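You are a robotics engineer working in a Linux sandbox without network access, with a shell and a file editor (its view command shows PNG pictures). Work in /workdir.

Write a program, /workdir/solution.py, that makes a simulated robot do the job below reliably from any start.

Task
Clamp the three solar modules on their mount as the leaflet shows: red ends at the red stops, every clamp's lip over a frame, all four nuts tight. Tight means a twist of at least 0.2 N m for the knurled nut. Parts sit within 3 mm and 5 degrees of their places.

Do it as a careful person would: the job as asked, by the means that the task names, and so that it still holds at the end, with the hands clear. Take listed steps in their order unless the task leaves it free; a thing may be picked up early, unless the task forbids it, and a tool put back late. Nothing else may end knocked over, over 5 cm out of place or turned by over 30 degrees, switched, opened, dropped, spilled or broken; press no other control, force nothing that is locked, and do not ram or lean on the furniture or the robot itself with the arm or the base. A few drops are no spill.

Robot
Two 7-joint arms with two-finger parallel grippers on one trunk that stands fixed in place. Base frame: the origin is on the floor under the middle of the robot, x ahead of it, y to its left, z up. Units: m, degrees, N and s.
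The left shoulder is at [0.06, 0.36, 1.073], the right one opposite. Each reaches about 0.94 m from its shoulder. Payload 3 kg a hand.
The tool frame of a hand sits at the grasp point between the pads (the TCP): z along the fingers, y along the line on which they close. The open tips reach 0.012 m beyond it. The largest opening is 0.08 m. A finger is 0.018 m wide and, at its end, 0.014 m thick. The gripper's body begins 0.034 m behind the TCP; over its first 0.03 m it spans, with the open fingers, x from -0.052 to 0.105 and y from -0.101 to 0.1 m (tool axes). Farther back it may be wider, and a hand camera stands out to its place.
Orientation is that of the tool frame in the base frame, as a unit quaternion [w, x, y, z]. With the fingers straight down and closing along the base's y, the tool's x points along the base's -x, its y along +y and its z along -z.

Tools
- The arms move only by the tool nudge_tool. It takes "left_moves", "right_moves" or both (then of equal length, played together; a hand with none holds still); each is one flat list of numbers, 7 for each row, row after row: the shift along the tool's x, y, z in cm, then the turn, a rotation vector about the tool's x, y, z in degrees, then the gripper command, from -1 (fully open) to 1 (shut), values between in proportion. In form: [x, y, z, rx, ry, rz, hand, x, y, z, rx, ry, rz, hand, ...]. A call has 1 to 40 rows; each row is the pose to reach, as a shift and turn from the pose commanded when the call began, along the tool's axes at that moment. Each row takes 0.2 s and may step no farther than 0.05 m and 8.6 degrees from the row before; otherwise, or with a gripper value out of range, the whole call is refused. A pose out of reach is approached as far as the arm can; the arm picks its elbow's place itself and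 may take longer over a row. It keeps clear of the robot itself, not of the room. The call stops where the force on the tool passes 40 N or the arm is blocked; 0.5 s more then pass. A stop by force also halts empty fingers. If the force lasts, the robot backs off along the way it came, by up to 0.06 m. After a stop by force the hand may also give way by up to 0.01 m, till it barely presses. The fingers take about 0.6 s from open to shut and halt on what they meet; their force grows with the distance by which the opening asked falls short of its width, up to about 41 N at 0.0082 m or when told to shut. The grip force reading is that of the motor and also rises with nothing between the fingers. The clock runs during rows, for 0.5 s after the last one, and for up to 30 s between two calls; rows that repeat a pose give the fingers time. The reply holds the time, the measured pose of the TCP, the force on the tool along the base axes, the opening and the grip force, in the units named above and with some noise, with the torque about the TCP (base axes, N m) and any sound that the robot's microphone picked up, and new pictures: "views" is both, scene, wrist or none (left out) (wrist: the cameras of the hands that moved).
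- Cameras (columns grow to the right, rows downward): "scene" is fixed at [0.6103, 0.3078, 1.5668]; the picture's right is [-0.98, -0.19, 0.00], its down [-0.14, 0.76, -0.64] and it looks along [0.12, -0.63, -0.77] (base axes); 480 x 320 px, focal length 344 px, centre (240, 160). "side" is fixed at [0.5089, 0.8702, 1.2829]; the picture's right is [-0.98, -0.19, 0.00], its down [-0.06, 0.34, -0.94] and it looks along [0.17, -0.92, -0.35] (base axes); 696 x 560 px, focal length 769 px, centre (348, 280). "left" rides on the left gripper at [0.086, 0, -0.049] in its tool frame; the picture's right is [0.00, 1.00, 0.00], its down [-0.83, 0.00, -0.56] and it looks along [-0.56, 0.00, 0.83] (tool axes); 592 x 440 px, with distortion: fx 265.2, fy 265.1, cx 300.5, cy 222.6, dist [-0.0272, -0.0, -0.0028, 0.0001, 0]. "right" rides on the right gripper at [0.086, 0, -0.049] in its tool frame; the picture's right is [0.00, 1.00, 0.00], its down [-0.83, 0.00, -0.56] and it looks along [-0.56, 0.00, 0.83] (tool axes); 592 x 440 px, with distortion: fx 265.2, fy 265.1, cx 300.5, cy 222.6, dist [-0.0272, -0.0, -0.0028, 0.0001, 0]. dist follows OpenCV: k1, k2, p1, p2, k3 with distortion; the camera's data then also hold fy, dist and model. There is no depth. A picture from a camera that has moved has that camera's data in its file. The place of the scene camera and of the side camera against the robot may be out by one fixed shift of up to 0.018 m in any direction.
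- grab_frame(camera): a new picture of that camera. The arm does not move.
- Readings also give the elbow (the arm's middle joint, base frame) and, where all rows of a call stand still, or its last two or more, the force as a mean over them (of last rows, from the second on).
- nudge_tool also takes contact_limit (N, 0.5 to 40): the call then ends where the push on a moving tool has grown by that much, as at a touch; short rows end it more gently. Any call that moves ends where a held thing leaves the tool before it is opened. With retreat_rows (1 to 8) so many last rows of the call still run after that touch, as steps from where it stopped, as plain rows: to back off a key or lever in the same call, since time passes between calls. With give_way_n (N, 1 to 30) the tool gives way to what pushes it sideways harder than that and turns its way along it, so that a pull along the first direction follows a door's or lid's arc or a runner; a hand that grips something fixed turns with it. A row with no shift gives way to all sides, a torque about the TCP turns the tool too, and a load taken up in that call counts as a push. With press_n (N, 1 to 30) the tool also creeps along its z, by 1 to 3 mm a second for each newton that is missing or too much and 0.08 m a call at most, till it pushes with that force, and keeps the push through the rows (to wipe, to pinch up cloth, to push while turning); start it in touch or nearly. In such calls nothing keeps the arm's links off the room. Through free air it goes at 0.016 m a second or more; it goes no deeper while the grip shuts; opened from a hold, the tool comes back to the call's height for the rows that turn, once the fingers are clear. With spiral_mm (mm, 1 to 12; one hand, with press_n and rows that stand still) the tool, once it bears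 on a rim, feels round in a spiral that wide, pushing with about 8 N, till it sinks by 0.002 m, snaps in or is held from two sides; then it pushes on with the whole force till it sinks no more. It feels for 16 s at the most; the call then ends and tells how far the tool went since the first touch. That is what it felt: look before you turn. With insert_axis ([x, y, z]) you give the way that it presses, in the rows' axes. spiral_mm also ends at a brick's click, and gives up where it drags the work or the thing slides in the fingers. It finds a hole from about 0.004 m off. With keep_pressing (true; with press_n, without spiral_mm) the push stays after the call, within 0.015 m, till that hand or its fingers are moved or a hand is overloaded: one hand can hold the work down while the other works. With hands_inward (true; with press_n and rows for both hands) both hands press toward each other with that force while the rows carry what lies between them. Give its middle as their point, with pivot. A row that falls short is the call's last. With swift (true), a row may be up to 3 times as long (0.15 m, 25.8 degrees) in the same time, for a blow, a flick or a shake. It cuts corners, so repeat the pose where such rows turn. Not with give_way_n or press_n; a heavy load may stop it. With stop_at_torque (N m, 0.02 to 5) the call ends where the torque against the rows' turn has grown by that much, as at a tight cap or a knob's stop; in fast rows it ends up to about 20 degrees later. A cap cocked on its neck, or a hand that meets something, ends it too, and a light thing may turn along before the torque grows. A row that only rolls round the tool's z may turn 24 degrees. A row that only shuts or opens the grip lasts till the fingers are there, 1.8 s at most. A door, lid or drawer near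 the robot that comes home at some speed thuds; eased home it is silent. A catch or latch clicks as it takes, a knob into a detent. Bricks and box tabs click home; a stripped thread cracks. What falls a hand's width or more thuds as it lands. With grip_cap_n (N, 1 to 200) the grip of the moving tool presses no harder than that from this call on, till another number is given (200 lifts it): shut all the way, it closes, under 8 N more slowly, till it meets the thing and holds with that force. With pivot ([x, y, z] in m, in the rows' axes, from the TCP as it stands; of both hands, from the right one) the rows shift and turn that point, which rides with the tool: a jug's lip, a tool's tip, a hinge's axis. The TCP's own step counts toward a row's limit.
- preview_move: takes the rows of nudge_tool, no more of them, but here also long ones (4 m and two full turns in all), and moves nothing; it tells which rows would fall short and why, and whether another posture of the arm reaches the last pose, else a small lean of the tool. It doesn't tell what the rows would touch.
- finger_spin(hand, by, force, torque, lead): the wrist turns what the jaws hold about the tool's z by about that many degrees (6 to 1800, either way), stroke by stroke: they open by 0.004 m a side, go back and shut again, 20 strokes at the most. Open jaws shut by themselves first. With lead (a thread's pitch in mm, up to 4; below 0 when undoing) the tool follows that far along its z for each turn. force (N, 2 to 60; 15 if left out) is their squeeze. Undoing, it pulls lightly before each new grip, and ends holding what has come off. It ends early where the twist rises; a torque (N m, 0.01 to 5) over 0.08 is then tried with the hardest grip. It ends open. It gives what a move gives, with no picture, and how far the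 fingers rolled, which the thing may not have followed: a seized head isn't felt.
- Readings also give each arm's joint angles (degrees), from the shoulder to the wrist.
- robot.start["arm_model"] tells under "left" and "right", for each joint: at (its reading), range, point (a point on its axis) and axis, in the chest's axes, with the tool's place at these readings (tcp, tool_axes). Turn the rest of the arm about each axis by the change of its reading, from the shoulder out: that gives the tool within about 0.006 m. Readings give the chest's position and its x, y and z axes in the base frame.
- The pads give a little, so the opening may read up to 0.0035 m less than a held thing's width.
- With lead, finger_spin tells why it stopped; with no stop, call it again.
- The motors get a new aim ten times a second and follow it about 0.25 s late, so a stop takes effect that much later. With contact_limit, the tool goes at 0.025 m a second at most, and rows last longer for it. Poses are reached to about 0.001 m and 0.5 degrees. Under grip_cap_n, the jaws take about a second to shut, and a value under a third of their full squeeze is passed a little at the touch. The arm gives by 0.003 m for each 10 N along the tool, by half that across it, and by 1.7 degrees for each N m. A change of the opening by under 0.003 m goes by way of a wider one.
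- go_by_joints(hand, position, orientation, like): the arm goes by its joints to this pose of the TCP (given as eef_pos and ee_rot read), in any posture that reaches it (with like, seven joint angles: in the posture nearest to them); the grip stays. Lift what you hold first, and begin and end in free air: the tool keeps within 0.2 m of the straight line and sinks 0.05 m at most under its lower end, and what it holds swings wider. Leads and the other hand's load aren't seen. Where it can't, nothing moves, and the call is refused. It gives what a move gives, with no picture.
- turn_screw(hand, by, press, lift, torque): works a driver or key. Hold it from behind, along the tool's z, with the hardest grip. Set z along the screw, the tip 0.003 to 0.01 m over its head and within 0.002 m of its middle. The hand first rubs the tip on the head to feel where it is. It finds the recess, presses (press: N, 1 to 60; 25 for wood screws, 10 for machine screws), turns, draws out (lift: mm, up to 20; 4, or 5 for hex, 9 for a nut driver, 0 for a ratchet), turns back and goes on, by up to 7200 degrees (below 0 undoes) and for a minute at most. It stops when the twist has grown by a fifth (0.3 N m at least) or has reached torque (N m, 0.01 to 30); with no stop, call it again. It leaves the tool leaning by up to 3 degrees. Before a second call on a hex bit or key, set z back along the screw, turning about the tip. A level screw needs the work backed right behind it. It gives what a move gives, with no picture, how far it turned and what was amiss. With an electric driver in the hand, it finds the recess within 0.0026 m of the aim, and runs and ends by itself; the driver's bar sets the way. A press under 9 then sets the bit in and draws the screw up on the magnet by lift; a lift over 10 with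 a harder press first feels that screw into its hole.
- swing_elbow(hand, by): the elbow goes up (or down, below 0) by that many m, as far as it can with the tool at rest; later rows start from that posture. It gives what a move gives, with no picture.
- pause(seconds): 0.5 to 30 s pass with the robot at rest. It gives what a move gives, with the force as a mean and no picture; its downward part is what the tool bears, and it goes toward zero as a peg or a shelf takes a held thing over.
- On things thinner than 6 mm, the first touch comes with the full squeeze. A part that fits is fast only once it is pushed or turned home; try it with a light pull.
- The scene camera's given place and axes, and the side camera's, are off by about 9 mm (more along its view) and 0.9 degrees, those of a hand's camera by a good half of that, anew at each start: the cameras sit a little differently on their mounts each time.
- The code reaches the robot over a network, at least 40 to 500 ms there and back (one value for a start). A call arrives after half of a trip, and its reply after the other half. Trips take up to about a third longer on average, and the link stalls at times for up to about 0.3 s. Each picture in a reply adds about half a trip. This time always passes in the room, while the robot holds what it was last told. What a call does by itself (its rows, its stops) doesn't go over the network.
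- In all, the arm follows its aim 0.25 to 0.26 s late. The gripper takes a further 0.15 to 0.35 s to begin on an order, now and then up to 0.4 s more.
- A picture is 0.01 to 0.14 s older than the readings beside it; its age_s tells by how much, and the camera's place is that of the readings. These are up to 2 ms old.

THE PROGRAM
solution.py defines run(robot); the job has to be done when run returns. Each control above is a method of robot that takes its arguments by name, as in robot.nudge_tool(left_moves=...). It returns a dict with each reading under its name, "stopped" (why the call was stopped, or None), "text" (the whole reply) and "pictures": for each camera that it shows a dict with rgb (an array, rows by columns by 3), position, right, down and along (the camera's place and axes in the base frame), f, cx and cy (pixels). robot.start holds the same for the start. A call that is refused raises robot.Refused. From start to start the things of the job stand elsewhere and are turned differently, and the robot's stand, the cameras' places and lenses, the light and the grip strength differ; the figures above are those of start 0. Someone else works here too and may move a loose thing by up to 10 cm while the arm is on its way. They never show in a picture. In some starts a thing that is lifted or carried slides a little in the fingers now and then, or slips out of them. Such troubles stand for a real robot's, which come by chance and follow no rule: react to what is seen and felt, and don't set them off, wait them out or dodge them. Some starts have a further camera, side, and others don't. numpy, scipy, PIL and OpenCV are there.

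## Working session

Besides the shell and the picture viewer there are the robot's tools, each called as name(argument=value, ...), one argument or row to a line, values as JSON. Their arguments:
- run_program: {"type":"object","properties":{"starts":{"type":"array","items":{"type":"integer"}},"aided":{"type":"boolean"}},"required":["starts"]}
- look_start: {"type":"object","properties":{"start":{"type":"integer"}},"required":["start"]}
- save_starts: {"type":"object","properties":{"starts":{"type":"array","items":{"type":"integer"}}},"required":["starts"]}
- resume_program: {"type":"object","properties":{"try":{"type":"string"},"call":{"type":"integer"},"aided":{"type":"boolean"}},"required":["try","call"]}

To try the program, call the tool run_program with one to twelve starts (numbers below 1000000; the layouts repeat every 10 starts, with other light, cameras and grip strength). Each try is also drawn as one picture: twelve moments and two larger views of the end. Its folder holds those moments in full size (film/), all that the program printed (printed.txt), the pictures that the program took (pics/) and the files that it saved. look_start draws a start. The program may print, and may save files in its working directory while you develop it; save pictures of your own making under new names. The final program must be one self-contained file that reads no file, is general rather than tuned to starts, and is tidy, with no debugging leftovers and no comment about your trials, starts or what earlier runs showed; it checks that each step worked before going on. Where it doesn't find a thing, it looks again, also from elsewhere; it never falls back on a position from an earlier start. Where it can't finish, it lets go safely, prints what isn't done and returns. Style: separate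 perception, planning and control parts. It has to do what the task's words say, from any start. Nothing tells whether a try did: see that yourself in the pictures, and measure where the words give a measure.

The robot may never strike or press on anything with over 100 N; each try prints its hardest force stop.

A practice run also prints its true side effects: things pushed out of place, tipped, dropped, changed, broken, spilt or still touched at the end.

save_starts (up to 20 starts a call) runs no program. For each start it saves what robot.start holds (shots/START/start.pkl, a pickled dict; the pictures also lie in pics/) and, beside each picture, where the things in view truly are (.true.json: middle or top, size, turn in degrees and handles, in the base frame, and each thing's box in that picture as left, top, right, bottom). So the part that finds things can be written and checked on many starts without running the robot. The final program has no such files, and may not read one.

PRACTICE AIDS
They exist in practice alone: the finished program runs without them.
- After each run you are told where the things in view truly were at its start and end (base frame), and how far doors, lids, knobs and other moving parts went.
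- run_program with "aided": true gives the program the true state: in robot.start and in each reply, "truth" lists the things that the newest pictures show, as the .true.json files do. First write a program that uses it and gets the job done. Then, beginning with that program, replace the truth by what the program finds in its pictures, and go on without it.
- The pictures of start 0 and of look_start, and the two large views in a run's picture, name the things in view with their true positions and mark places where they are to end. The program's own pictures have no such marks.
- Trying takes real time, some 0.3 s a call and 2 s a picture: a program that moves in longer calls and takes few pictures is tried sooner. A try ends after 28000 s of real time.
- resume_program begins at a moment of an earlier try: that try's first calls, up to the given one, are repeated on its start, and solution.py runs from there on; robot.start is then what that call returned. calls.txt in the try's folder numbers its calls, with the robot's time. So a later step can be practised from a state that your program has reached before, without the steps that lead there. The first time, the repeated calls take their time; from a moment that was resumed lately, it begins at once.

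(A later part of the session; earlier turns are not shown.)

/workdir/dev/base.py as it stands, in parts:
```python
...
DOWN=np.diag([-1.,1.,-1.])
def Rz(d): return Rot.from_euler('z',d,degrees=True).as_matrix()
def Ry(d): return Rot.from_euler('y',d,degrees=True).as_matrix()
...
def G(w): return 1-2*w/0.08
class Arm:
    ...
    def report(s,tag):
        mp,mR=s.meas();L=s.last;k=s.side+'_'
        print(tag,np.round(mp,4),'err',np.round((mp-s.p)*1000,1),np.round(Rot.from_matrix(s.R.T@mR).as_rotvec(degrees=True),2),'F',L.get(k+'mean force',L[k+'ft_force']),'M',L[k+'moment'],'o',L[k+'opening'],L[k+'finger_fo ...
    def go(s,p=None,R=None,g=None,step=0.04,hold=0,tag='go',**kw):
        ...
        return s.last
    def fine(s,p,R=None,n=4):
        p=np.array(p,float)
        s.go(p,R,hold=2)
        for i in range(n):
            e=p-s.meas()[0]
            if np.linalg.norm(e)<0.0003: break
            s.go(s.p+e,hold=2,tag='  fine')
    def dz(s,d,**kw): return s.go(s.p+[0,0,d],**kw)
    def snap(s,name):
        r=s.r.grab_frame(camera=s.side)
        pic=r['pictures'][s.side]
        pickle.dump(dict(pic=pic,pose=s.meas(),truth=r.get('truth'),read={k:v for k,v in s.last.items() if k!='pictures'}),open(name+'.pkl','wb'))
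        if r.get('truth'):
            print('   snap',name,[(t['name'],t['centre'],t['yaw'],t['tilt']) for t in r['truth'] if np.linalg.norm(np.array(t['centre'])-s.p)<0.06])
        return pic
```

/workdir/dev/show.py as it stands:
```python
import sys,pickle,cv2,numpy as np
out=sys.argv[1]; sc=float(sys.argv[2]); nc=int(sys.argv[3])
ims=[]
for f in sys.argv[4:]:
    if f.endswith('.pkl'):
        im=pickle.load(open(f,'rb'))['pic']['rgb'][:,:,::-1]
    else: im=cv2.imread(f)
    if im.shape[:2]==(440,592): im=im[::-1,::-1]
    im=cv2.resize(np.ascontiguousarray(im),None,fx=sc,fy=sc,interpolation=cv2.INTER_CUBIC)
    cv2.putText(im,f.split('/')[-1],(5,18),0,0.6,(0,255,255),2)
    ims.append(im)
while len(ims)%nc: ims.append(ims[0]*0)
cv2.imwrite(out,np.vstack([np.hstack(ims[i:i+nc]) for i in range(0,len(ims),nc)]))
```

run_program(
  starts=[0],
  aided=true,
)

```text
start 0: the program ran to its end; ended at 106 s after 74 calls; force stops 3, the hardest at 45 N; side effects: none; picture: runs/006_start0/film.png
truly, at the start (base frame, m): solar module middle [0.726, 0.013, 0.747], turned 99.0 degrees; solar module middle [0.845, -0.468, 0.747], turned -91.0 degrees; solar module middle [0.724, -0.609, 0.747], turned -108.0 degrees; end clamp middle [0.557, -0.025, 0.749], turned 45.0 degrees; mid clamp middle [0.577, -0.217, 0.747], turned -155.0 degrees; mid clamp middle [0.667, -0.156, 0.747], turned -158.0 degrees; end clamp middle [0.636, -0.306, 0.749], turned 123.0 degrees; knurled nut middle [0.641, -0.22, 0.748], turned 105.0 degrees; knurled nut middle [0.664, -0.444, 0.748], turned 22.0 degrees; knurled nut middle [0.754, -0.301, 0.748], turned 36.0 degrees; knurled nut middle [0.556, -0.475, 0.748], turned -130.0 degrees
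truly, at the end (base frame, m): solar module middle [0.79, -0.23, 0.777], turned 90.0 degrees; solar module middle [0.764, -0.487, 0.747], turned -97.0 degrees; solar module middle [0.724, -0.609, 0.747], turned -108.0 degrees; end clamp middle [0.557, -0.025, 0.749], turned 45.0 degrees; mid clamp middle [0.577, -0.217, 0.747], turned -155.0 degrees; mid clamp middle [0.667, -0.156, 0.747], turned -158.0 degrees; end clamp middle [0.636, -0.306, 0.749], turned 123.0 degrees; knurled nut middle [0.641, -0.22, 0.748], turned 105.0 degrees; knurled nut middle [0.664, -0.444, 0.748], turned 22.0 degrees; knurled nut middle [0.58, -0.38, 0.748], turned 36.0 degrees; knurled nut middle [0.556, -0.475, 0.748], turned -130.0 degrees; leaflet middle [1.015, -0.137, 0.873], turned -104.0 degrees
3.44 -0.26  1.26] F [-0.8, 0.4, 3.4] M [-0.09, 0.06, -0.09] o 0.0799 0.1 t 83.0 stopped in row 2 (right hand): the force on the tool passed its limit at 45 N (the readings are from after the stop); the commanded pose is now the measured one {'stopped in row 2 (right hand)': 'the force on the tool passed its limit at 45 N (the readings are from after the stop); the commanded pose is now the measured one'}
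  fine [ 0.8072 -0.4685  0.7632] err [ 2.2 -1.2  7.2] [ 0.33 -0.47 -0.22] F [-0.31, -2.2, 14.87] M [-0.63, 0.12, -0.02] o 0.08 0.1 t 84.4  {}
go [ 0.8086 -0.465   0.7659] err [3.6 2.3 9.9] [-0.12 -0.12 -0.34] F [-0.85, -1.1, 16.64] M [0.03, 0.03, -0.01] o 0.008 0.0 t 85.8 stopped in row 1 (right hand): the force on the tool passed its limit at 40 N (the readings are from after the stop); the commanded pose is now the measured one {'stopped in row 1 (right hand)': 'the force on the tool passed its limit at 40 N (the readings are from after the stop); the commanded pose is now the measured one'}
   snap m1b [('solar module', [0.764, -0.487, 0.747], -97.0, 0)]
go [ 0.8086 -0.4644  0.8401] err [ 0.   0.6 -0.8] [-0.12 -0.11  0.  ] F [-0.43, -0.08, 0.26] M [-0.01, 0.01, 0.04] o 0.0 31.6 t 88.4  {}
   snap m1c []
go [ 0.7487 -0.1577  0.828 ] err [ 0.2 -1.2 -2. ] [ 0.46 -0.34  0.11] F [0.2, -1.0, 0.2] M [0.03, 0.01, -0.03] o 0.0 32.0 t 91.8  {}
go [ 0.7485 -0.1571  0.7937] err [ 0.  -0.6 -3.3] [ 0.34 -0.34  0.  ] F [0.13, 0.3, -0.39] M [0.0, -0.03, 0.02] o 0.0 31.5 t 93.2  {}
  fine [ 0.7482 -0.1563  0.7979] err [-0.3 -0.4 -2.4] [ 0.34 -0.34  0.  ] F [-0.38, -0.08, 0.27] M [0.01, 0.04, 0.0] o 0.0 32.0 t 94.6  {}
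  fine [ 0.7483 -0.1563  0.798 ] err [-0.5 -0.2 -1.4] [ 0.34 -0.34  0.  ] F [-0.3, -0.21, 0.34] M [-0.05, 0.02, 0.01] o 0.0 31.5 t 96.0  {}
  fine [ 0.7492 -0.1562  0.7972] err [ 0.2  0.1 -1.2] [ 0.34 -0.34  0.  ] F [0.24, 0.08, 0.12] M [0.0, 0.01, -0.04] o 0.0 31.4 t 97.4  {}
  fine [ 0.7481 -0.1564  0.797 ] err [-0.2  0.2 -1.2] [ 0.34 -0.34  0.  ] F [-0.11, -0.06, 0.13] M [0.03, 0.02, -0.03] o 0.0 31.8 t 98.8  {}
   snap m1d []
go [ 0.7486 -0.1559  0.7832] err [ 0.3  0.7 -1. ] [ 0.34 -0.34  0.  ] F [-0.1, 0.2, -0.1] M [0.0, 0.0, 0.0] o 0.0 31.8 t 101.6  {}
go [ 0.7486 -0.1559  0.7831] err [ 0.3  0.7 -1.1] [ 0.34 -0.34  0.  ] F [-0.21, -0.24, 0.08] M [-0.02, 0.0, -0.04] o 0.062 0.1 t 103.4  {}
   snap m1e []
go [ 0.7478 -0.1564  0.8338] err [-0.5  0.2 -0.4] [ 0.34 -0.34  0.  ] F [0.5, -0.3, 0.3] M [-0.04, 0.02, 0.0] o 0.062 0.1 t 105.2  {}
   snap m1f []
```

```bash
cd /workdir; R=runs/006_start0; cut -c1-250 $R/printed.txt | head -75; python3 dev/show.py view/a.png 1.1 3 $R/n0.pkl $R/n1.pkl $R/n2.pkl $R/m0a.pkl $R/m0b.pkl $R/m0c.pkl $R/m0d.pkl $R/m0e.pkl $R/m0f.pkl $R/m1a.pkl $R/m1b.pkl $R/m1c.pkl
```

```text
go [0.3991 0.2003 1.1214] err [-0.9  0.3  1.4] [0.11 0.   0.  ] F [0.5, -0.4, -0.1] M [0.03, -0.02, -0.07] o 0.08 0.1 t 2.3  {}
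go [ 0.7529 -0.3023  0.8606] err [-0.6 -0.8  0.6] [-0.02  0.2  -0.23] F [0.0, 0.8, 0.5] M [-0.03, 0.0, -0.02] o 0.0403 0.1 t 5.3  {}
go [ 0.7536 -0.3016  0.7985] err [ 0.1 -0.1 -1.5] [-0.02 -0.02 -0.23] F [0.15, 0.0, -0.13] M [-0.02, -0.03, 0.01] o 0.0403 0.1 t 6.8  {}
  fine [ 0.7533 -0.3017  0.8005] err [-0.1 -0.3 -1. ] [-0.02 -0.02 -0.23] F [0.07, -0.25, 0.16] M [0.03, 0.05, -0.01] o 0.0403 0.0 t 8.2  {}
  fine [ 0.7534 -0.3005  0.8004] err [-0.2  0.7 -0.6] [-0.02 -0.02 -0.23] F [-0.04, 0.2, -0.07] M [-0.01, -0.04, -0.03] o 0.0403 0.0 t 9.6  {}
  fine [ 0.7535 -0.3021  0.7998] err [-0.2  0.1 -0.8] [-0.02 -0.02 -0.23] F [-0.07, 0.17, -0.3] M [0.0, -0.03, 0.01] o 0.0403 0.0 t 11.0  {}
  fine [ 0.7537 -0.302   0.8007] err [ 0.  -0.4 -0.1] [-0.02 -0.02 -0.23] F [-0.27, 0.0, 0.14] M [0.01, 0.0, -0.02] o 0.0403 0.0 t 12.3  {}
   snap n0 [('knurled nut', [0.754, -0.301, 0.748], 36.0, 0)]
go [ 0.7542 -0.301   0.7582] err [0.7 0.5 0.2] [-0.02 -0.02 -0.34] F [0.3, 0.1, 0.8] M [0.01, -0.02, 0.01] o 0.0403 0.0 t 15.2  {}
go [ 0.7541 -0.3009  0.7575] err [ 0.6  0.6 -0.5] [-0.02 -0.02 -0.34] F [0.16, 0.12, 0.11] M [0.0, -0.04, 0.01] o 0.0237 40.7 t 17.0  {}
   snap n1 [('knurled nut', [0.754, -0.301, 0.749], 36.0, 0)]
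go [ 0.7532 -0.3018  0.8073] err [-0.3 -0.3 -0.7] [-0.02 -0.02 -0.34] F [-0.01, -0.33, 0.1] M [0.0, -0.02, 0.01] o 0.0237 41.1 t 19.4  {}
   snap n2 [('knurled nut', [0.753, -0.302, 0.798], 36.0, 0)]
go [ 0.5786 -0.3806  0.8096] err [-1.4 -0.6 -0.4] [-0.02 -0.15 -0.34] F [0.4, 0.2, -0.8] M [0.01, 0.01, 0.02] o 0.0237 40.9 t 21.6  {}
go [ 0.5802 -0.3796  0.7661] err [0.2 0.4 1.1] [-0.02 -0.15 -0.34] F [0.2, -0.1, -0.7] M [0.01, 0.02, -0.01] o 0.0237 41.3 t 23.0  {}
go [ 0.5802 -0.3794  0.7577] err [0.2 0.6 4.7] [-0.02 -0.02 -0.34] F [0.6, 0.7, 0.4] M [0.01, 0.0, 0.0] o 0.0237 41.2 t 25.2 stopped in row 7 (right hand): the force on the tool changed by as much as was asked; the commanded pose now lies on the row'
go [ 0.5802 -0.3794  0.7577] err [0. 0. 0.] [0. 0. 0.] F [0.09, -0.05, -0.05] M [-0.01, 0.03, -0.04] o 0.04 0.0 t 27.1  {}
go [ 0.5807 -0.3824  0.8572] err [ 0.5 -3.  -0.5] [0.01 0.   0.11] F [0.5, -0.1, -0.5] M [0.01, -0.01, 0.01] o 0.04 0.1 t 28.5  {}
go [0.7023 0.0094 0.8476] err [ 4.   0.8 -2.4] [-0.01  0.11  0.17] F [-0.6, -0.7, -0.2] M [0.02, -0.01, -0.02] o 0.0799 0.2 t 32.2  {}
go [0.7014 0.0081 0.7885] err [ 3.1 -0.5 -1.5] [-0.01  0.11  0.17] F [0.09, -0.18, -0.13] M [0.0, -0.02, 0.03] o 0.0799 0.0 t 34.5  {}
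  fine [0.6981 0.0085 0.7912] err [ 2.8 -0.6 -0.3] [-0.01  0.11  0.17] F [-0.14, -0.07, 0.15] M [0.01, -0.03, 0.01] o 0.0799 0.1 t 35.9  {}
  fine [0.698  0.0085 0.7895] err [ 2.5 -0.8 -0.8] [-0.01  0.11  0.17] F [0.31, 0.01, -0.05] M [-0.01, 0.02, -0.01] o 0.0799 0.1 t 37.2  {}
  fine [0.698  0.0085 0.7896] err [ 2.1 -0.9 -1.2] [-0.01  0.11  0.17] F [0.06, -0.12, -0.16] M [-0.01, -0.01, -0.01] o 0.0799 0.0 t 38.6  {}
  fine [0.698  0.0085 0.7895] err [ 1.8 -1.  -1.7] [-0.01  0.11  0.17] F [0.33, -0.01, 0.11] M [0.0, -0.01, 0.0] o 0.0799 0.0 t 40.0  {}
   snap m0a [('solar module', [0.726, 0.013, 0.747], 99.0, 0)]
go [0.7005 0.0087 0.7555] err [ 2.2  0.1 -0.5] [-0.01  0.11  0.17] F [0.43, -0.1, -0.48] M [0.02, 0.01, 0.04] o 0.0799 0.1 t 41.8  {}
  fine [0.6982 0.0081 0.7553] err [ 2.  -0.4 -1.2] [-0.01  0.11  0.17] F [0.02, 0.22, -0.2] M [0.01, 0.01, 0.01] o 0.0799 0.0 t 43.2  {}
  fine [0.6982 0.0081 0.7565] err [ 1.9 -1.  -0.7] [-0.01  0.11  0.17] F [-0.3, -0.07, -0.07] M [0.02, 0.0, 0.0] o 0.0799 0.0 t 44.6  {}
  fine [0.6982 0.0082 0.7565] err [ 1.7 -1.4 -0.2] [-0.01  0.11  0.17] F [0.04, -0.08, -0.18] M [0.0, 0.0, -0.02] o 0.0799 0.0 t 46.0  {}
  fine [0.6991 0.0093 0.7554] err [ 2.5 -0.7 -0.8] [-0.01  0.11  0.17] F [-0.17, 0.05, 0.15] M [0.03, 0.0, 0.0] o 0.0799 0.1 t 47.3  {}
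go [0.6991 0.0093 0.7554] err [ 2.5 -0.7 -0.8] [0.11 0.12 0.17] F [0.09, 0.09, 0.21] M [0.02, 0.03, -0.01] o 0.0543 41.1 t 49.1  {}
   snap m0b [('solar module', [0.726, 0.014, 0.747], 99.0, 0)]
go [0.6991 0.0087 0.83  ] err [ 2.5 -1.3 -1.2] [0.11 0.12 0.17] F [0.07, -0.23, -0.93] M [-0.03, 0.04, -0.02] o 0.0543 41.0 t 51.7  {}
   snap m0c [('solar module', [0.726, 0.013, 0.821], 99.0, 0)]
go [ 0.7605 -0.232   0.8297] err [ 0.  -1.  -0.3] [-0.11  0.34  0.23] F [-0.2, 1.5, -1.4] M [-0.04, 0.04, -0.01] o 0.0543 41.0 t 54.7  {}
go [ 0.7601 -0.2333  0.7965] err [-0.4 -2.3 -0.5] [-0.11  0.34  0.34] F [0.2, 0.05, -1.58] M [-0.01, 0.01, -0.02] o 0.0543 40.7 t 56.1  {}
  fine [ 0.7606 -0.2306  0.7967] err [-0.3 -1.9 -0.8] [-0.11  0.34  0.34] F [-0.12, 0.41, -1.17] M [-0.01, 0.04, 0.04] o 0.0543 40.9 t 57.5  {}
  fine [ 0.7605 -0.2307  0.7966] err [-0.3 -1.6 -1.2] [-0.11  0.34  0.34] F [0.05, -0.32, -0.65] M [-0.01, 0.04, -0.03] o 0.0543 40.7 t 58.9  {}
  fine [ 0.7614 -0.2309  0.798 ] err [ 0.6 -1.5 -0.2] [-0.11  0.34  0.34] F [-0.15, -0.01, -1.47] M [0.0, 0.01, -0.02] o 0.0543 41.1 t 60.3  {}
  fine [ 0.7603 -0.231   0.7966] err [ 0.4 -1.5 -0.6] [-0.11  0.34  0.34] F [0.1, 0.04, -0.89] M [-0.02, 0.0, -0.03] o 0.0543 40.7 t 61.6  {}
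   snap m0d [('solar module', [0.787, -0.231, 0.788], 90.0, 0)]
go [ 0.7606 -0.2306  0.7905] err [ 0.7 -1.1  7.3] [-0.11  0.34  0.34] F [0.4, -0.3, -1.7] M [0.01, 0.0, 0.01] o 0.0543 41.1 t 64.0 stopped in row 5 (right hand): the force on the tool changed by as much as was asked; the commanded pose now lies on th
go [ 0.7607 -0.2305  0.7907] err [0.1 0.1 0.2] [0. 0. 0.] F [0.2, 0.15, -0.26] M [-0.01, 0.0, 0.03] o 0.0625 0.0 t 65.9  {}
   snap m0e [('solar module', [0.79, -0.23, 0.777], 90.0, 0)]
go [ 0.7609 -0.2304  0.8403] err [ 0.3  0.2 -0.2] [-0.   -0.23 -0.  ] F [-0.5, -0.1, -0.9] M [-0.01, -0.01, 0.0] o 0.0625 0.0 t 67.8  {}
   snap m0f []
go [ 0.8056 -0.4686  0.8507] err [ 0.6 -1.3  0.7] [-0.23 -0.23  0.03] F [0.9, -0.3, -0.4] M [0.02, 0.02, -0.01] o 0.08 0.1 t 70.4  {}
go [ 0.8042 -0.4667  0.7916] err [-0.8  0.6  1.6] [ 0.23 -0.35  0.03] F [0.14, -0.13, -0.44] M [0.0, 0.01, -0.03] o 0.08 0.1 t 72.0  {}
  fine [ 0.8055 -0.4675  0.79  ] err [-0.3  0.4  1.6] [ 0.23 -0.35  0.03] F [-0.02, 0.11, -0.28] M [0.0, 0.0, 0.0] o 0.08 0.1 t 73.4  {}
  fine [ 0.8055 -0.4674  0.79  ] err [0.2 0.3 1.6] [ 0.23 -0.35  0.03] F [0.19, -0.3, -0.11] M [-0.02, -0.01, 0.02] o 0.08 0.1 t 74.8  {}
  fine [ 0.8045 -0.4677  0.7897] err [-0.3 -0.1  1.3] [ 0.23 -0.35  0.03] F [-0.13, -0.14, -0.01] M [0.02, 0.02, 0.0] o 0.08 0.0 t 76.1  {}
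  fine [ 0.8045 -0.4677  0.7897] err [-0.8 -0.5  1. ] [ 0.11 -0.34  0.03] F [-0.29, -0.16, 0.06] M [0.01, -0.01, -0.02] o 0.08 0.1 t 77.5  {}
   snap m1a []
go [ 0.8049 -0.468   0.7661] err [-0.1 -0.7 10.1] [ 0.23 -0.23  0.15] F [-6.2, 0.12, 12.7] M [-0.02, -0.03, -0.02] o 0.0799 0.0 t 79.1 stopped in row 3 (right hand): the force on the tool passed its limit at 40 N (the readings are from after the stop
  fine [ 0.8057 -0.4678  0.7649] err [ 0.7 -0.5  8.9] [ 1.15 -0.13  0.34] F [-5.22, 1.02, 15.71] M [-0.63, 0.18, -0.27] o 0.0799 0.1 t 80.5  {}
  fine [ 0.806  -0.4676  0.7642] err [ 1.7 -0.8 17.1] [ 2.29 -0.25  0.8 ] F [-12.69, 1.59, 30.28] M [-1.28, 0.37, -0.45] o 0.08 0.0 t 81.9  {}
  fine [ 0.8073 -0.4688  0.7639] err [ 4.  -2.3 25. ] [ 3.44 -0.26  1.26] F [-0.8, 0.4, 3.4] M [-0.09, 0.06, -0.09] o 0.0799 0.1 t 83.0 stopped in row 2 (right hand): the force on the tool passed its limit at 45 N (the readings are from after the sto
  fine [ 0.8072 -0.4685  0.7632] err [ 2.2 -1.2  7.2] [ 0.33 -0.47 -0.22] F [-0.31, -2.2, 14.87] M [-0.63, 0.12, -0.02] o 0.08 0.1 t 84.4  {}
go [ 0.8086 -0.465   0.7659] err [3.6 2.3 9.9] [-0.12 -0.12 -0.34] F [-0.85, -1.1, 16.64] M [0.03, 0.03, -0.01] o 0.008 0.0 t 85.8 stopped in row 1 (right hand): the force on the tool passed its limit at 40 N (the readings are from after the stop); t
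   snap m1b [('solar module', [0.764, -0.487, 0.747], -97.0, 0)]
go [ 0.8086 -0.4644  0.8401] err [ 0.   0.6 -0.8] [-0.12 -0.11  0.  ] F [-0.43, -0.08, 0.26] M [-0.01, 0.01, 0.04] o 0.0 31.6 t 88.4  {}
   snap m1c []
go [ 0.7487 -0.1577  0.828 ] err [ 0.2 -1.2 -2. ] [ 0.46 -0.34  0.11] F [0.2, -1.0, 0.2] M [0.03, 0.01, -0.03] o 0.0 32.0 t 91.8  {}
go [ 0.7485 -0.1571  0.7937] err [ 0.  -0.6 -3.3] [ 0.34 -0.34  0.  ] F [0.13, 0.3, -0.39] M [0.0, -0.03, 0.02] o 0.0 31.5 t 93.2  {}
  fine [ 0.7482 -0.1563  0.7979] err [-0.3 -0.4 -2.4] [ 0.34 -0.34  0.  ] F [-0.38, -0.08, 0.27] M [0.01, 0.04, 0.0] o 0.0 32.0 t 94.6  {}
  fine [ 0.7483 -0.1563  0.798 ] err [-0.5 -0.2 -1.4] [ 0.34 -0.34  0.  ] F [-0.3, -0.21, 0.34] M [-0.05, 0.02, 0.01] o 0.0 31.5 t 96.0  {}
  fine [ 0.7492 -0.1562  0.7972] err [ 0.2  0.1 -1.2] [ 0.34 -0.34  0.  ] F [0.24, 0.08, 0.12] M [0.0, 0.01, -0.04] o 0.0 31.4 t 97.4  {}
  fine [ 0.7481 -0.1564  0.797 ] err [-0.2  0.2 -1.2] [ 0.34 -0.34  0.  ] F [-0.11, -0.06, 0.13] M [0.03, 0.02, -0.03] o 0.0 31.8 t 98.8  {}
   snap m1d []
go [ 0.7486 -0.1559  0.7832] err [ 0.3  0.7 -1. ] [ 0.34 -0.34  0.  ] F [-0.1, 0.2, -0.1] M [0.0, 0.0, 0.0] o 0.0 31.8 t 101.6  {}
go [ 0.7486 -0.1559  0.7831] err [ 0.3  0.7 -1.1] [ 0.34 -0.34  0.  ] F [-0.21, -0.24, 0.08] M [-0.02, 0.0, -0.04] o 0.062 0.1 t 103.4  {}
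   snap m1e []
go [ 0.7478 -0.1564  0.8338] err [-0.5  0.2 -0.4] [ 0.34 -0.34  0.  ] F [0.5, -0.3, 0.3] M [-0.04, 0.02, 0.0] o 0.062 0.1 t 105.2  {}
   snap m1f []
```

View /workdir/view/a.png

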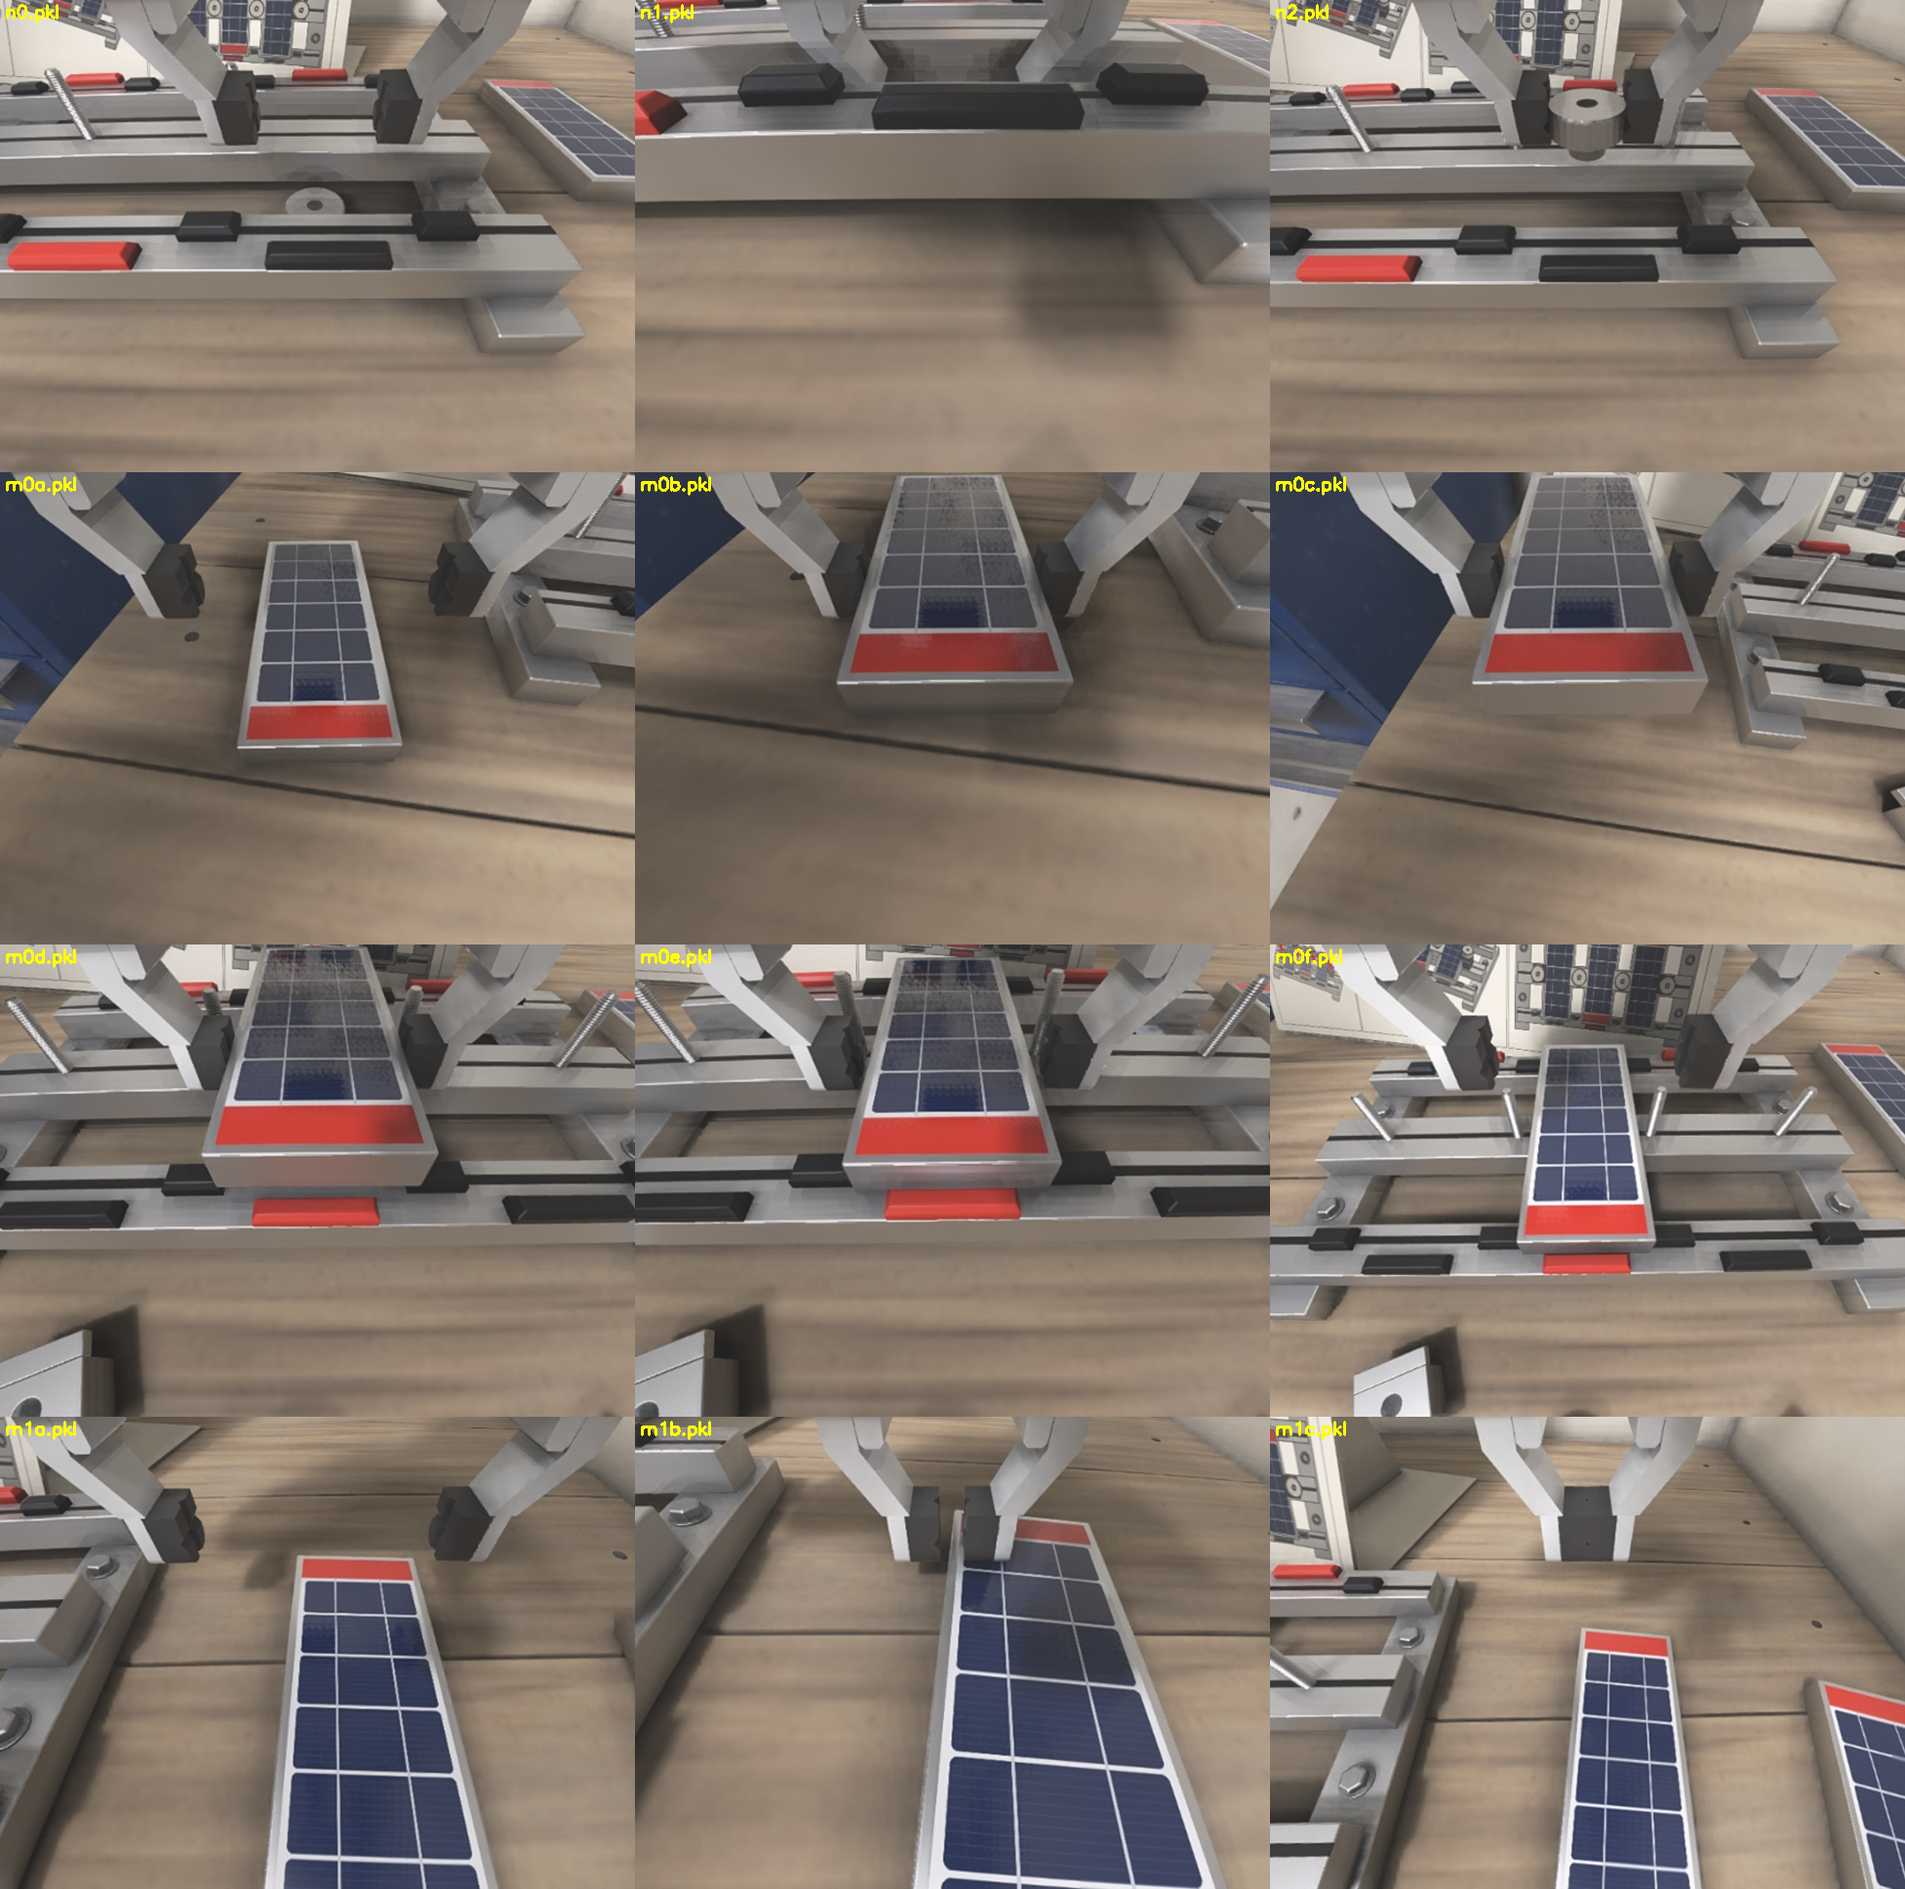

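```bash
cd /workdir; python3 - <<'EOF'
s=open('dev/base.py').read()
s=s.replace("def fine(s,p,R=None,n=4):","def fine(s,p,R=None,n=3):").replace("if np.linalg.norm(e)<0.0003: break","if np.linalg.norm(e[:2])<0.0004 and abs(e[2])<0.001 or s.last['stopped']: break")
s=s.replace("""        return pic
""","""        s.truth=r.get('truth')
        return pic
    def near(s,name,c):
        t=min([t for t in s.truth if t['name']==name],key=lambda t:np.linalg.norm(np.array(t['centre'][:2])-c[:2]))
        return np.array(t['centre']),t['yaw']
""").replace("L['stopped'] or '',{a:b for a,b in L.items() if a not in s.r.start and 'mean' not in a and 'joints allow' not in a and 'stops so' not in a})","(L['stopped'] or '')[:150])")
open('dev/base.py','w').write(s)
EOF
cat dev/base.py > solution.py; cat >> solution.py <<'EOF'
MX,MY,PITCH=0.7895,-0.2302,0.0745
def wrap(a,p): return (a+p/2)%p-p/2
def module(a,c,off,q,name,drop=0.797):
    a.go([c[0]-0.04,max(c[1],-0.58),0.87],DOWN,g=-1); a.snap(name+'0')
    c,yaw=a.near('solar module',np.array(c)); yaw=wrap(yaw-90,180)
    R=Rz(yaw)@DOWN; u=Rz(yaw)[:,0]
    p=np.array([c[0],c[1],0])+u*off
    a.fine(p+[0,0,0.79],R); a.snap(name+'a')
    a.go(a.p+[0,0,-0.034],contact_limit=5)
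    a.go(g=1,hold=1)
    a.dz(0.075,step=0.02)
    q=np.array([q[0]+off,q[1],0])
    a.go(q+[0,0,0.83],DOWN,step=0.03)
    a.fine(q+[0,0,drop]); a.snap(name+'d')
    a.dz(-0.014,contact_limit=4,step=0.002)
    a.go(g=G(0.061),hold=1); a.snap(name+'e')
    a.dz(0.05,step=0.02)
def clamp(a,kind,c,k,name,pyaw):
    a.go([c[0],c[1],0.84],DOWN,g=G(0.05)); a.snap(name+'0')
    c,yaw=a.near(kind,np.array(c)); print(kind,yaw)
    yaw=wrap(yaw,180)
    a.fine([c[0],c[1],0.785],Rz(yaw)@DOWN); a.snap(name+'a')
    a.fine([c[0],c[1],0.760 if kind[0]=='m' else 0.763])
    a.go(g=1,hold=1); a.snap(name+'b')
    a.dz(0.075,step=0.02)
    q=np.array([MX,MY+k*PITCH,0])
    a.go(q+[0,0,0.835],Rz(pyaw)@DOWN,step=0.03)
    a.fine(q+[0,0,0.828]); a.snap(name+'d')
    a.dz(-0.028,contact_limit=3,step=0.002); a.snap(name+'e')
    a.go(g=G(0.04),hold=1); a.snap(name+'f')
    a.dz(0.04,step=0.02); a.snap(name+'g')
def run(robot):
    a=Arm(robot,'right'); l=Arm(robot,'left')
    l.go([0.40,0.2,1.12])
    a.go([0.754,-0.301,0.86],Ry(-8)@DOWN,g=G(0.04))
    a.fine([0.754,-0.301,0.80])
    a.go([0.754,-0.301,0.758],contact_limit=5)
    a.go(g=1,hold=1)
    a.dz(0.05,step=0.02)
    a.go([0.58,-0.38,0.81]); a.dz(-0.045,step=0.02); a.dz(-0.012,contact_limit=3,step=0.002)
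    a.go(g=G(0.04),hold=2); a.dz(0.1)
    module(a,[0.726,0.013],-0.028,[MX,MY],'m0')
    module(a,[0.80,-0.468],-0.040,[MX,MY+PITCH],'m1')
    module(a,[0.724,-0.609],-0.045,[MX,MY-PITCH],'m2')
    clamp(a,'mid clamp',[0.577,-0.217],0.5,'c0',90)
    clamp(a,'mid clamp',[0.667,-0.156],-0.5,'c1',-90)
EOF
```

```text
(no output)
```

run_program(
  starts=[0],
  aided=true,
)

```text
start 0: the program ran to its end; ended at 179 s after 121 calls; force stops 0; side effects: none; picture: runs/007_start0/film.png
truly, at the start (base frame, m): solar module middle [0.726, 0.013, 0.747], turned 99.0 degrees; solar module middle [0.845, -0.468, 0.747], turned -91.0 degrees; solar module middle [0.724, -0.609, 0.747], turned -108.0 degrees; end clamp middle [0.557, -0.025, 0.749], turned 45.0 degrees; mid clamp middle [0.577, -0.217, 0.747], turned -155.0 degrees; mid clamp middle [0.667, -0.156, 0.747], turned -158.0 degrees; end clamp middle [0.636, -0.306, 0.749], turned 123.0 degrees; knurled nut middle [0.641, -0.22, 0.748], turned 105.0 degrees; knurled nut middle [0.664, -0.444, 0.748], turned 22.0 degrees; knurled nut middle [0.754, -0.301, 0.748], turned 36.0 degrees; knurled nut middle [0.556, -0.475, 0.748], turned -130.0 degrees
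truly, at the end (base frame, m): solar module middle [0.79, -0.23, 0.777], turned 90.0 degrees; solar module middle [0.79, -0.154, 0.777], turned -90.0 degrees; solar module middle [0.791, -0.306, 0.777], turned -90.0 degrees; end clamp middle [0.557, -0.025, 0.749], turned 45.0 degrees; mid clamp middle [0.79, -0.192, 0.78], turned -90.0 degrees; mid clamp middle [0.79, -0.268, 0.78], turned 90.0 degrees; end clamp middle [0.636, -0.306, 0.749], turned 123.0 degrees; knurled nut middle [0.641, -0.22, 0.748], turned 105.0 degrees; knurled nut middle [0.664, -0.444, 0.748], turned 22.0 degrees; knurled nut middle [0.58, -0.38, 0.748], turned 36.0 degrees; knurled nut middle [0.556, -0.475, 0.748], turned -130.0 degrees; leaflet middle [1.015, -0.137, 0.873], turned -104.0 degrees
675 -0.1566  0.7606] err [ 0.5 -0.6  0.6] [ 0.11  0.02 -0.01] F [-0.12, -0.28, -0.39] M [-0.02, 0.02, -0.02] o 0.0492 0.0 t 153.8 
  fine [ 0.6661 -0.1559  0.7597] err [-0.4 -0.5  0.3] [ 0.11  0.02 -0.01] F [-0.3, 0.13, 0.04] M [0.0, -0.02, 0.02] o 0.0492 0.0 t 155.2 
  fine [ 0.6673 -0.1557  0.7598] err [-0.1 -0.2  0.1] [ 0.11  0.02 -0.01] F [0.05, -0.01, 0.27] M [0.02, 0.0, -0.01] o 0.0492 0.1 t 156.6 
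  fine [ 0.6673 -0.1557  0.7598] err [ 0.2  0.1 -0.1] [ 0.11  0.02 -0.01] F [0.03, -0.3, 0.13] M [0.02, 0.03, -0.01] o 0.0492 0.0 t 157.9 
go [ 0.6673 -0.1557  0.7597] err [ 0.2  0.1 -0.2] [ 0.11  0.02 -0.01] F [0.2, 0.08, -0.06] M [0.0, -0.02, -0.04] o 0.0275 40.5 t 159.6 
   snap c1b [('mid clamp', [0.667, -0.156, 0.748], -158.0, 0)]
go [ 0.6671 -0.1573  0.8357] err [-0.  -1.5  0.8] [ 0.11  0.02 -0.01] F [0.1, -0.8, -0.2] M [-0.01, -0.01, 0.02] o 0.0275 40.9 t 161.5 
go [ 0.7912 -0.2665  0.836 ] err [1.7 0.9 1. ] [-0.16 -0.32 -0.4 ] F [0.2, -0.1, -0.6] M [0.01, 0.01, 0.02] o 0.0275 41.4 t 165.1 
go [ 0.7909 -0.2663  0.8277] err [ 1.4  1.1 -0.3] [-0.16 -0.16  0.  ] F [0.4, 0.08, -0.53] M [-0.01, 0.0, 0.0] o 0.0275 40.9 t 166.5 
  fine [ 0.7886 -0.268   0.8282] err [ 0.5  0.6 -0.1] [-0.16 -0.16  0.  ] F [0.22, -0.15, -0.19] M [0.01, 0.0, 0.0] o 0.0275 40.6 t 167.9 
  fine [ 0.7898 -0.2678  0.8276] err [ 0.8  0.2 -0.5] [-0.16 -0.16  0.  ] F [-0.01, -0.26, -0.23] M [-0.05, 0.02, -0.01] o 0.0275 40.7 t 169.3 
  fine [ 0.79   -0.2678  0.8285] err [ 1.3 -0.1  0. ] [-0.16 -0.16  0.  ] F [-0.03, 0.04, 0.07] M [-0.01, 0.0, 0.0] o 0.0275 40.7 t 170.6 
   snap c1d [('mid clamp', [0.79, -0.268, 0.816], 90.0, 0)]
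go [ 0.789  -0.2679  0.8105] err [ 0.3 -0.2 10. ] [-0.16 -0.16  0.  ] F [1.4, 0.0, -0.7] M [0.03, 0.02, 0.01] o 0.0275 40.9 t 174.2 stopped in row 12 (right hand): the force on the tool changed by as much as was asked; the commanded pose now lies on the row's line, as far along as 
   snap c1e [('solar module', [0.79, -0.23, 0.777], 90.0, 0), ('solar module', [0.791, -0.306, 0.777], -90.0, 0), ('mid clamp', [0.789, -0.268, 0.798], 90.0, 0)]
go [ 0.7891 -0.2679  0.8105] err [0.1 0.  0. ] [0. 0. 0.] F [-0.01, -0.25, 0.02] M [-0.02, 0.0, 0.02] o 0.0394 0.1 t 176.2 
   snap c1f [('solar module', [0.79, -0.23, 0.777], 90.0, 0), ('solar module', [0.791, -0.306, 0.777], -90.0, 0), ('mid clamp', [0.79, -0.268, 0.78], 90.0, 0)]
go [ 0.7888 -0.2682  0.8495] err [-0.2 -0.3 -1. ] [0. 0. 0.] F [-0.1, -0.7, -0.4] M [0.02, -0.02, -0.01] o 0.0394 0.0 t 178.0 
   snap c1g []
```

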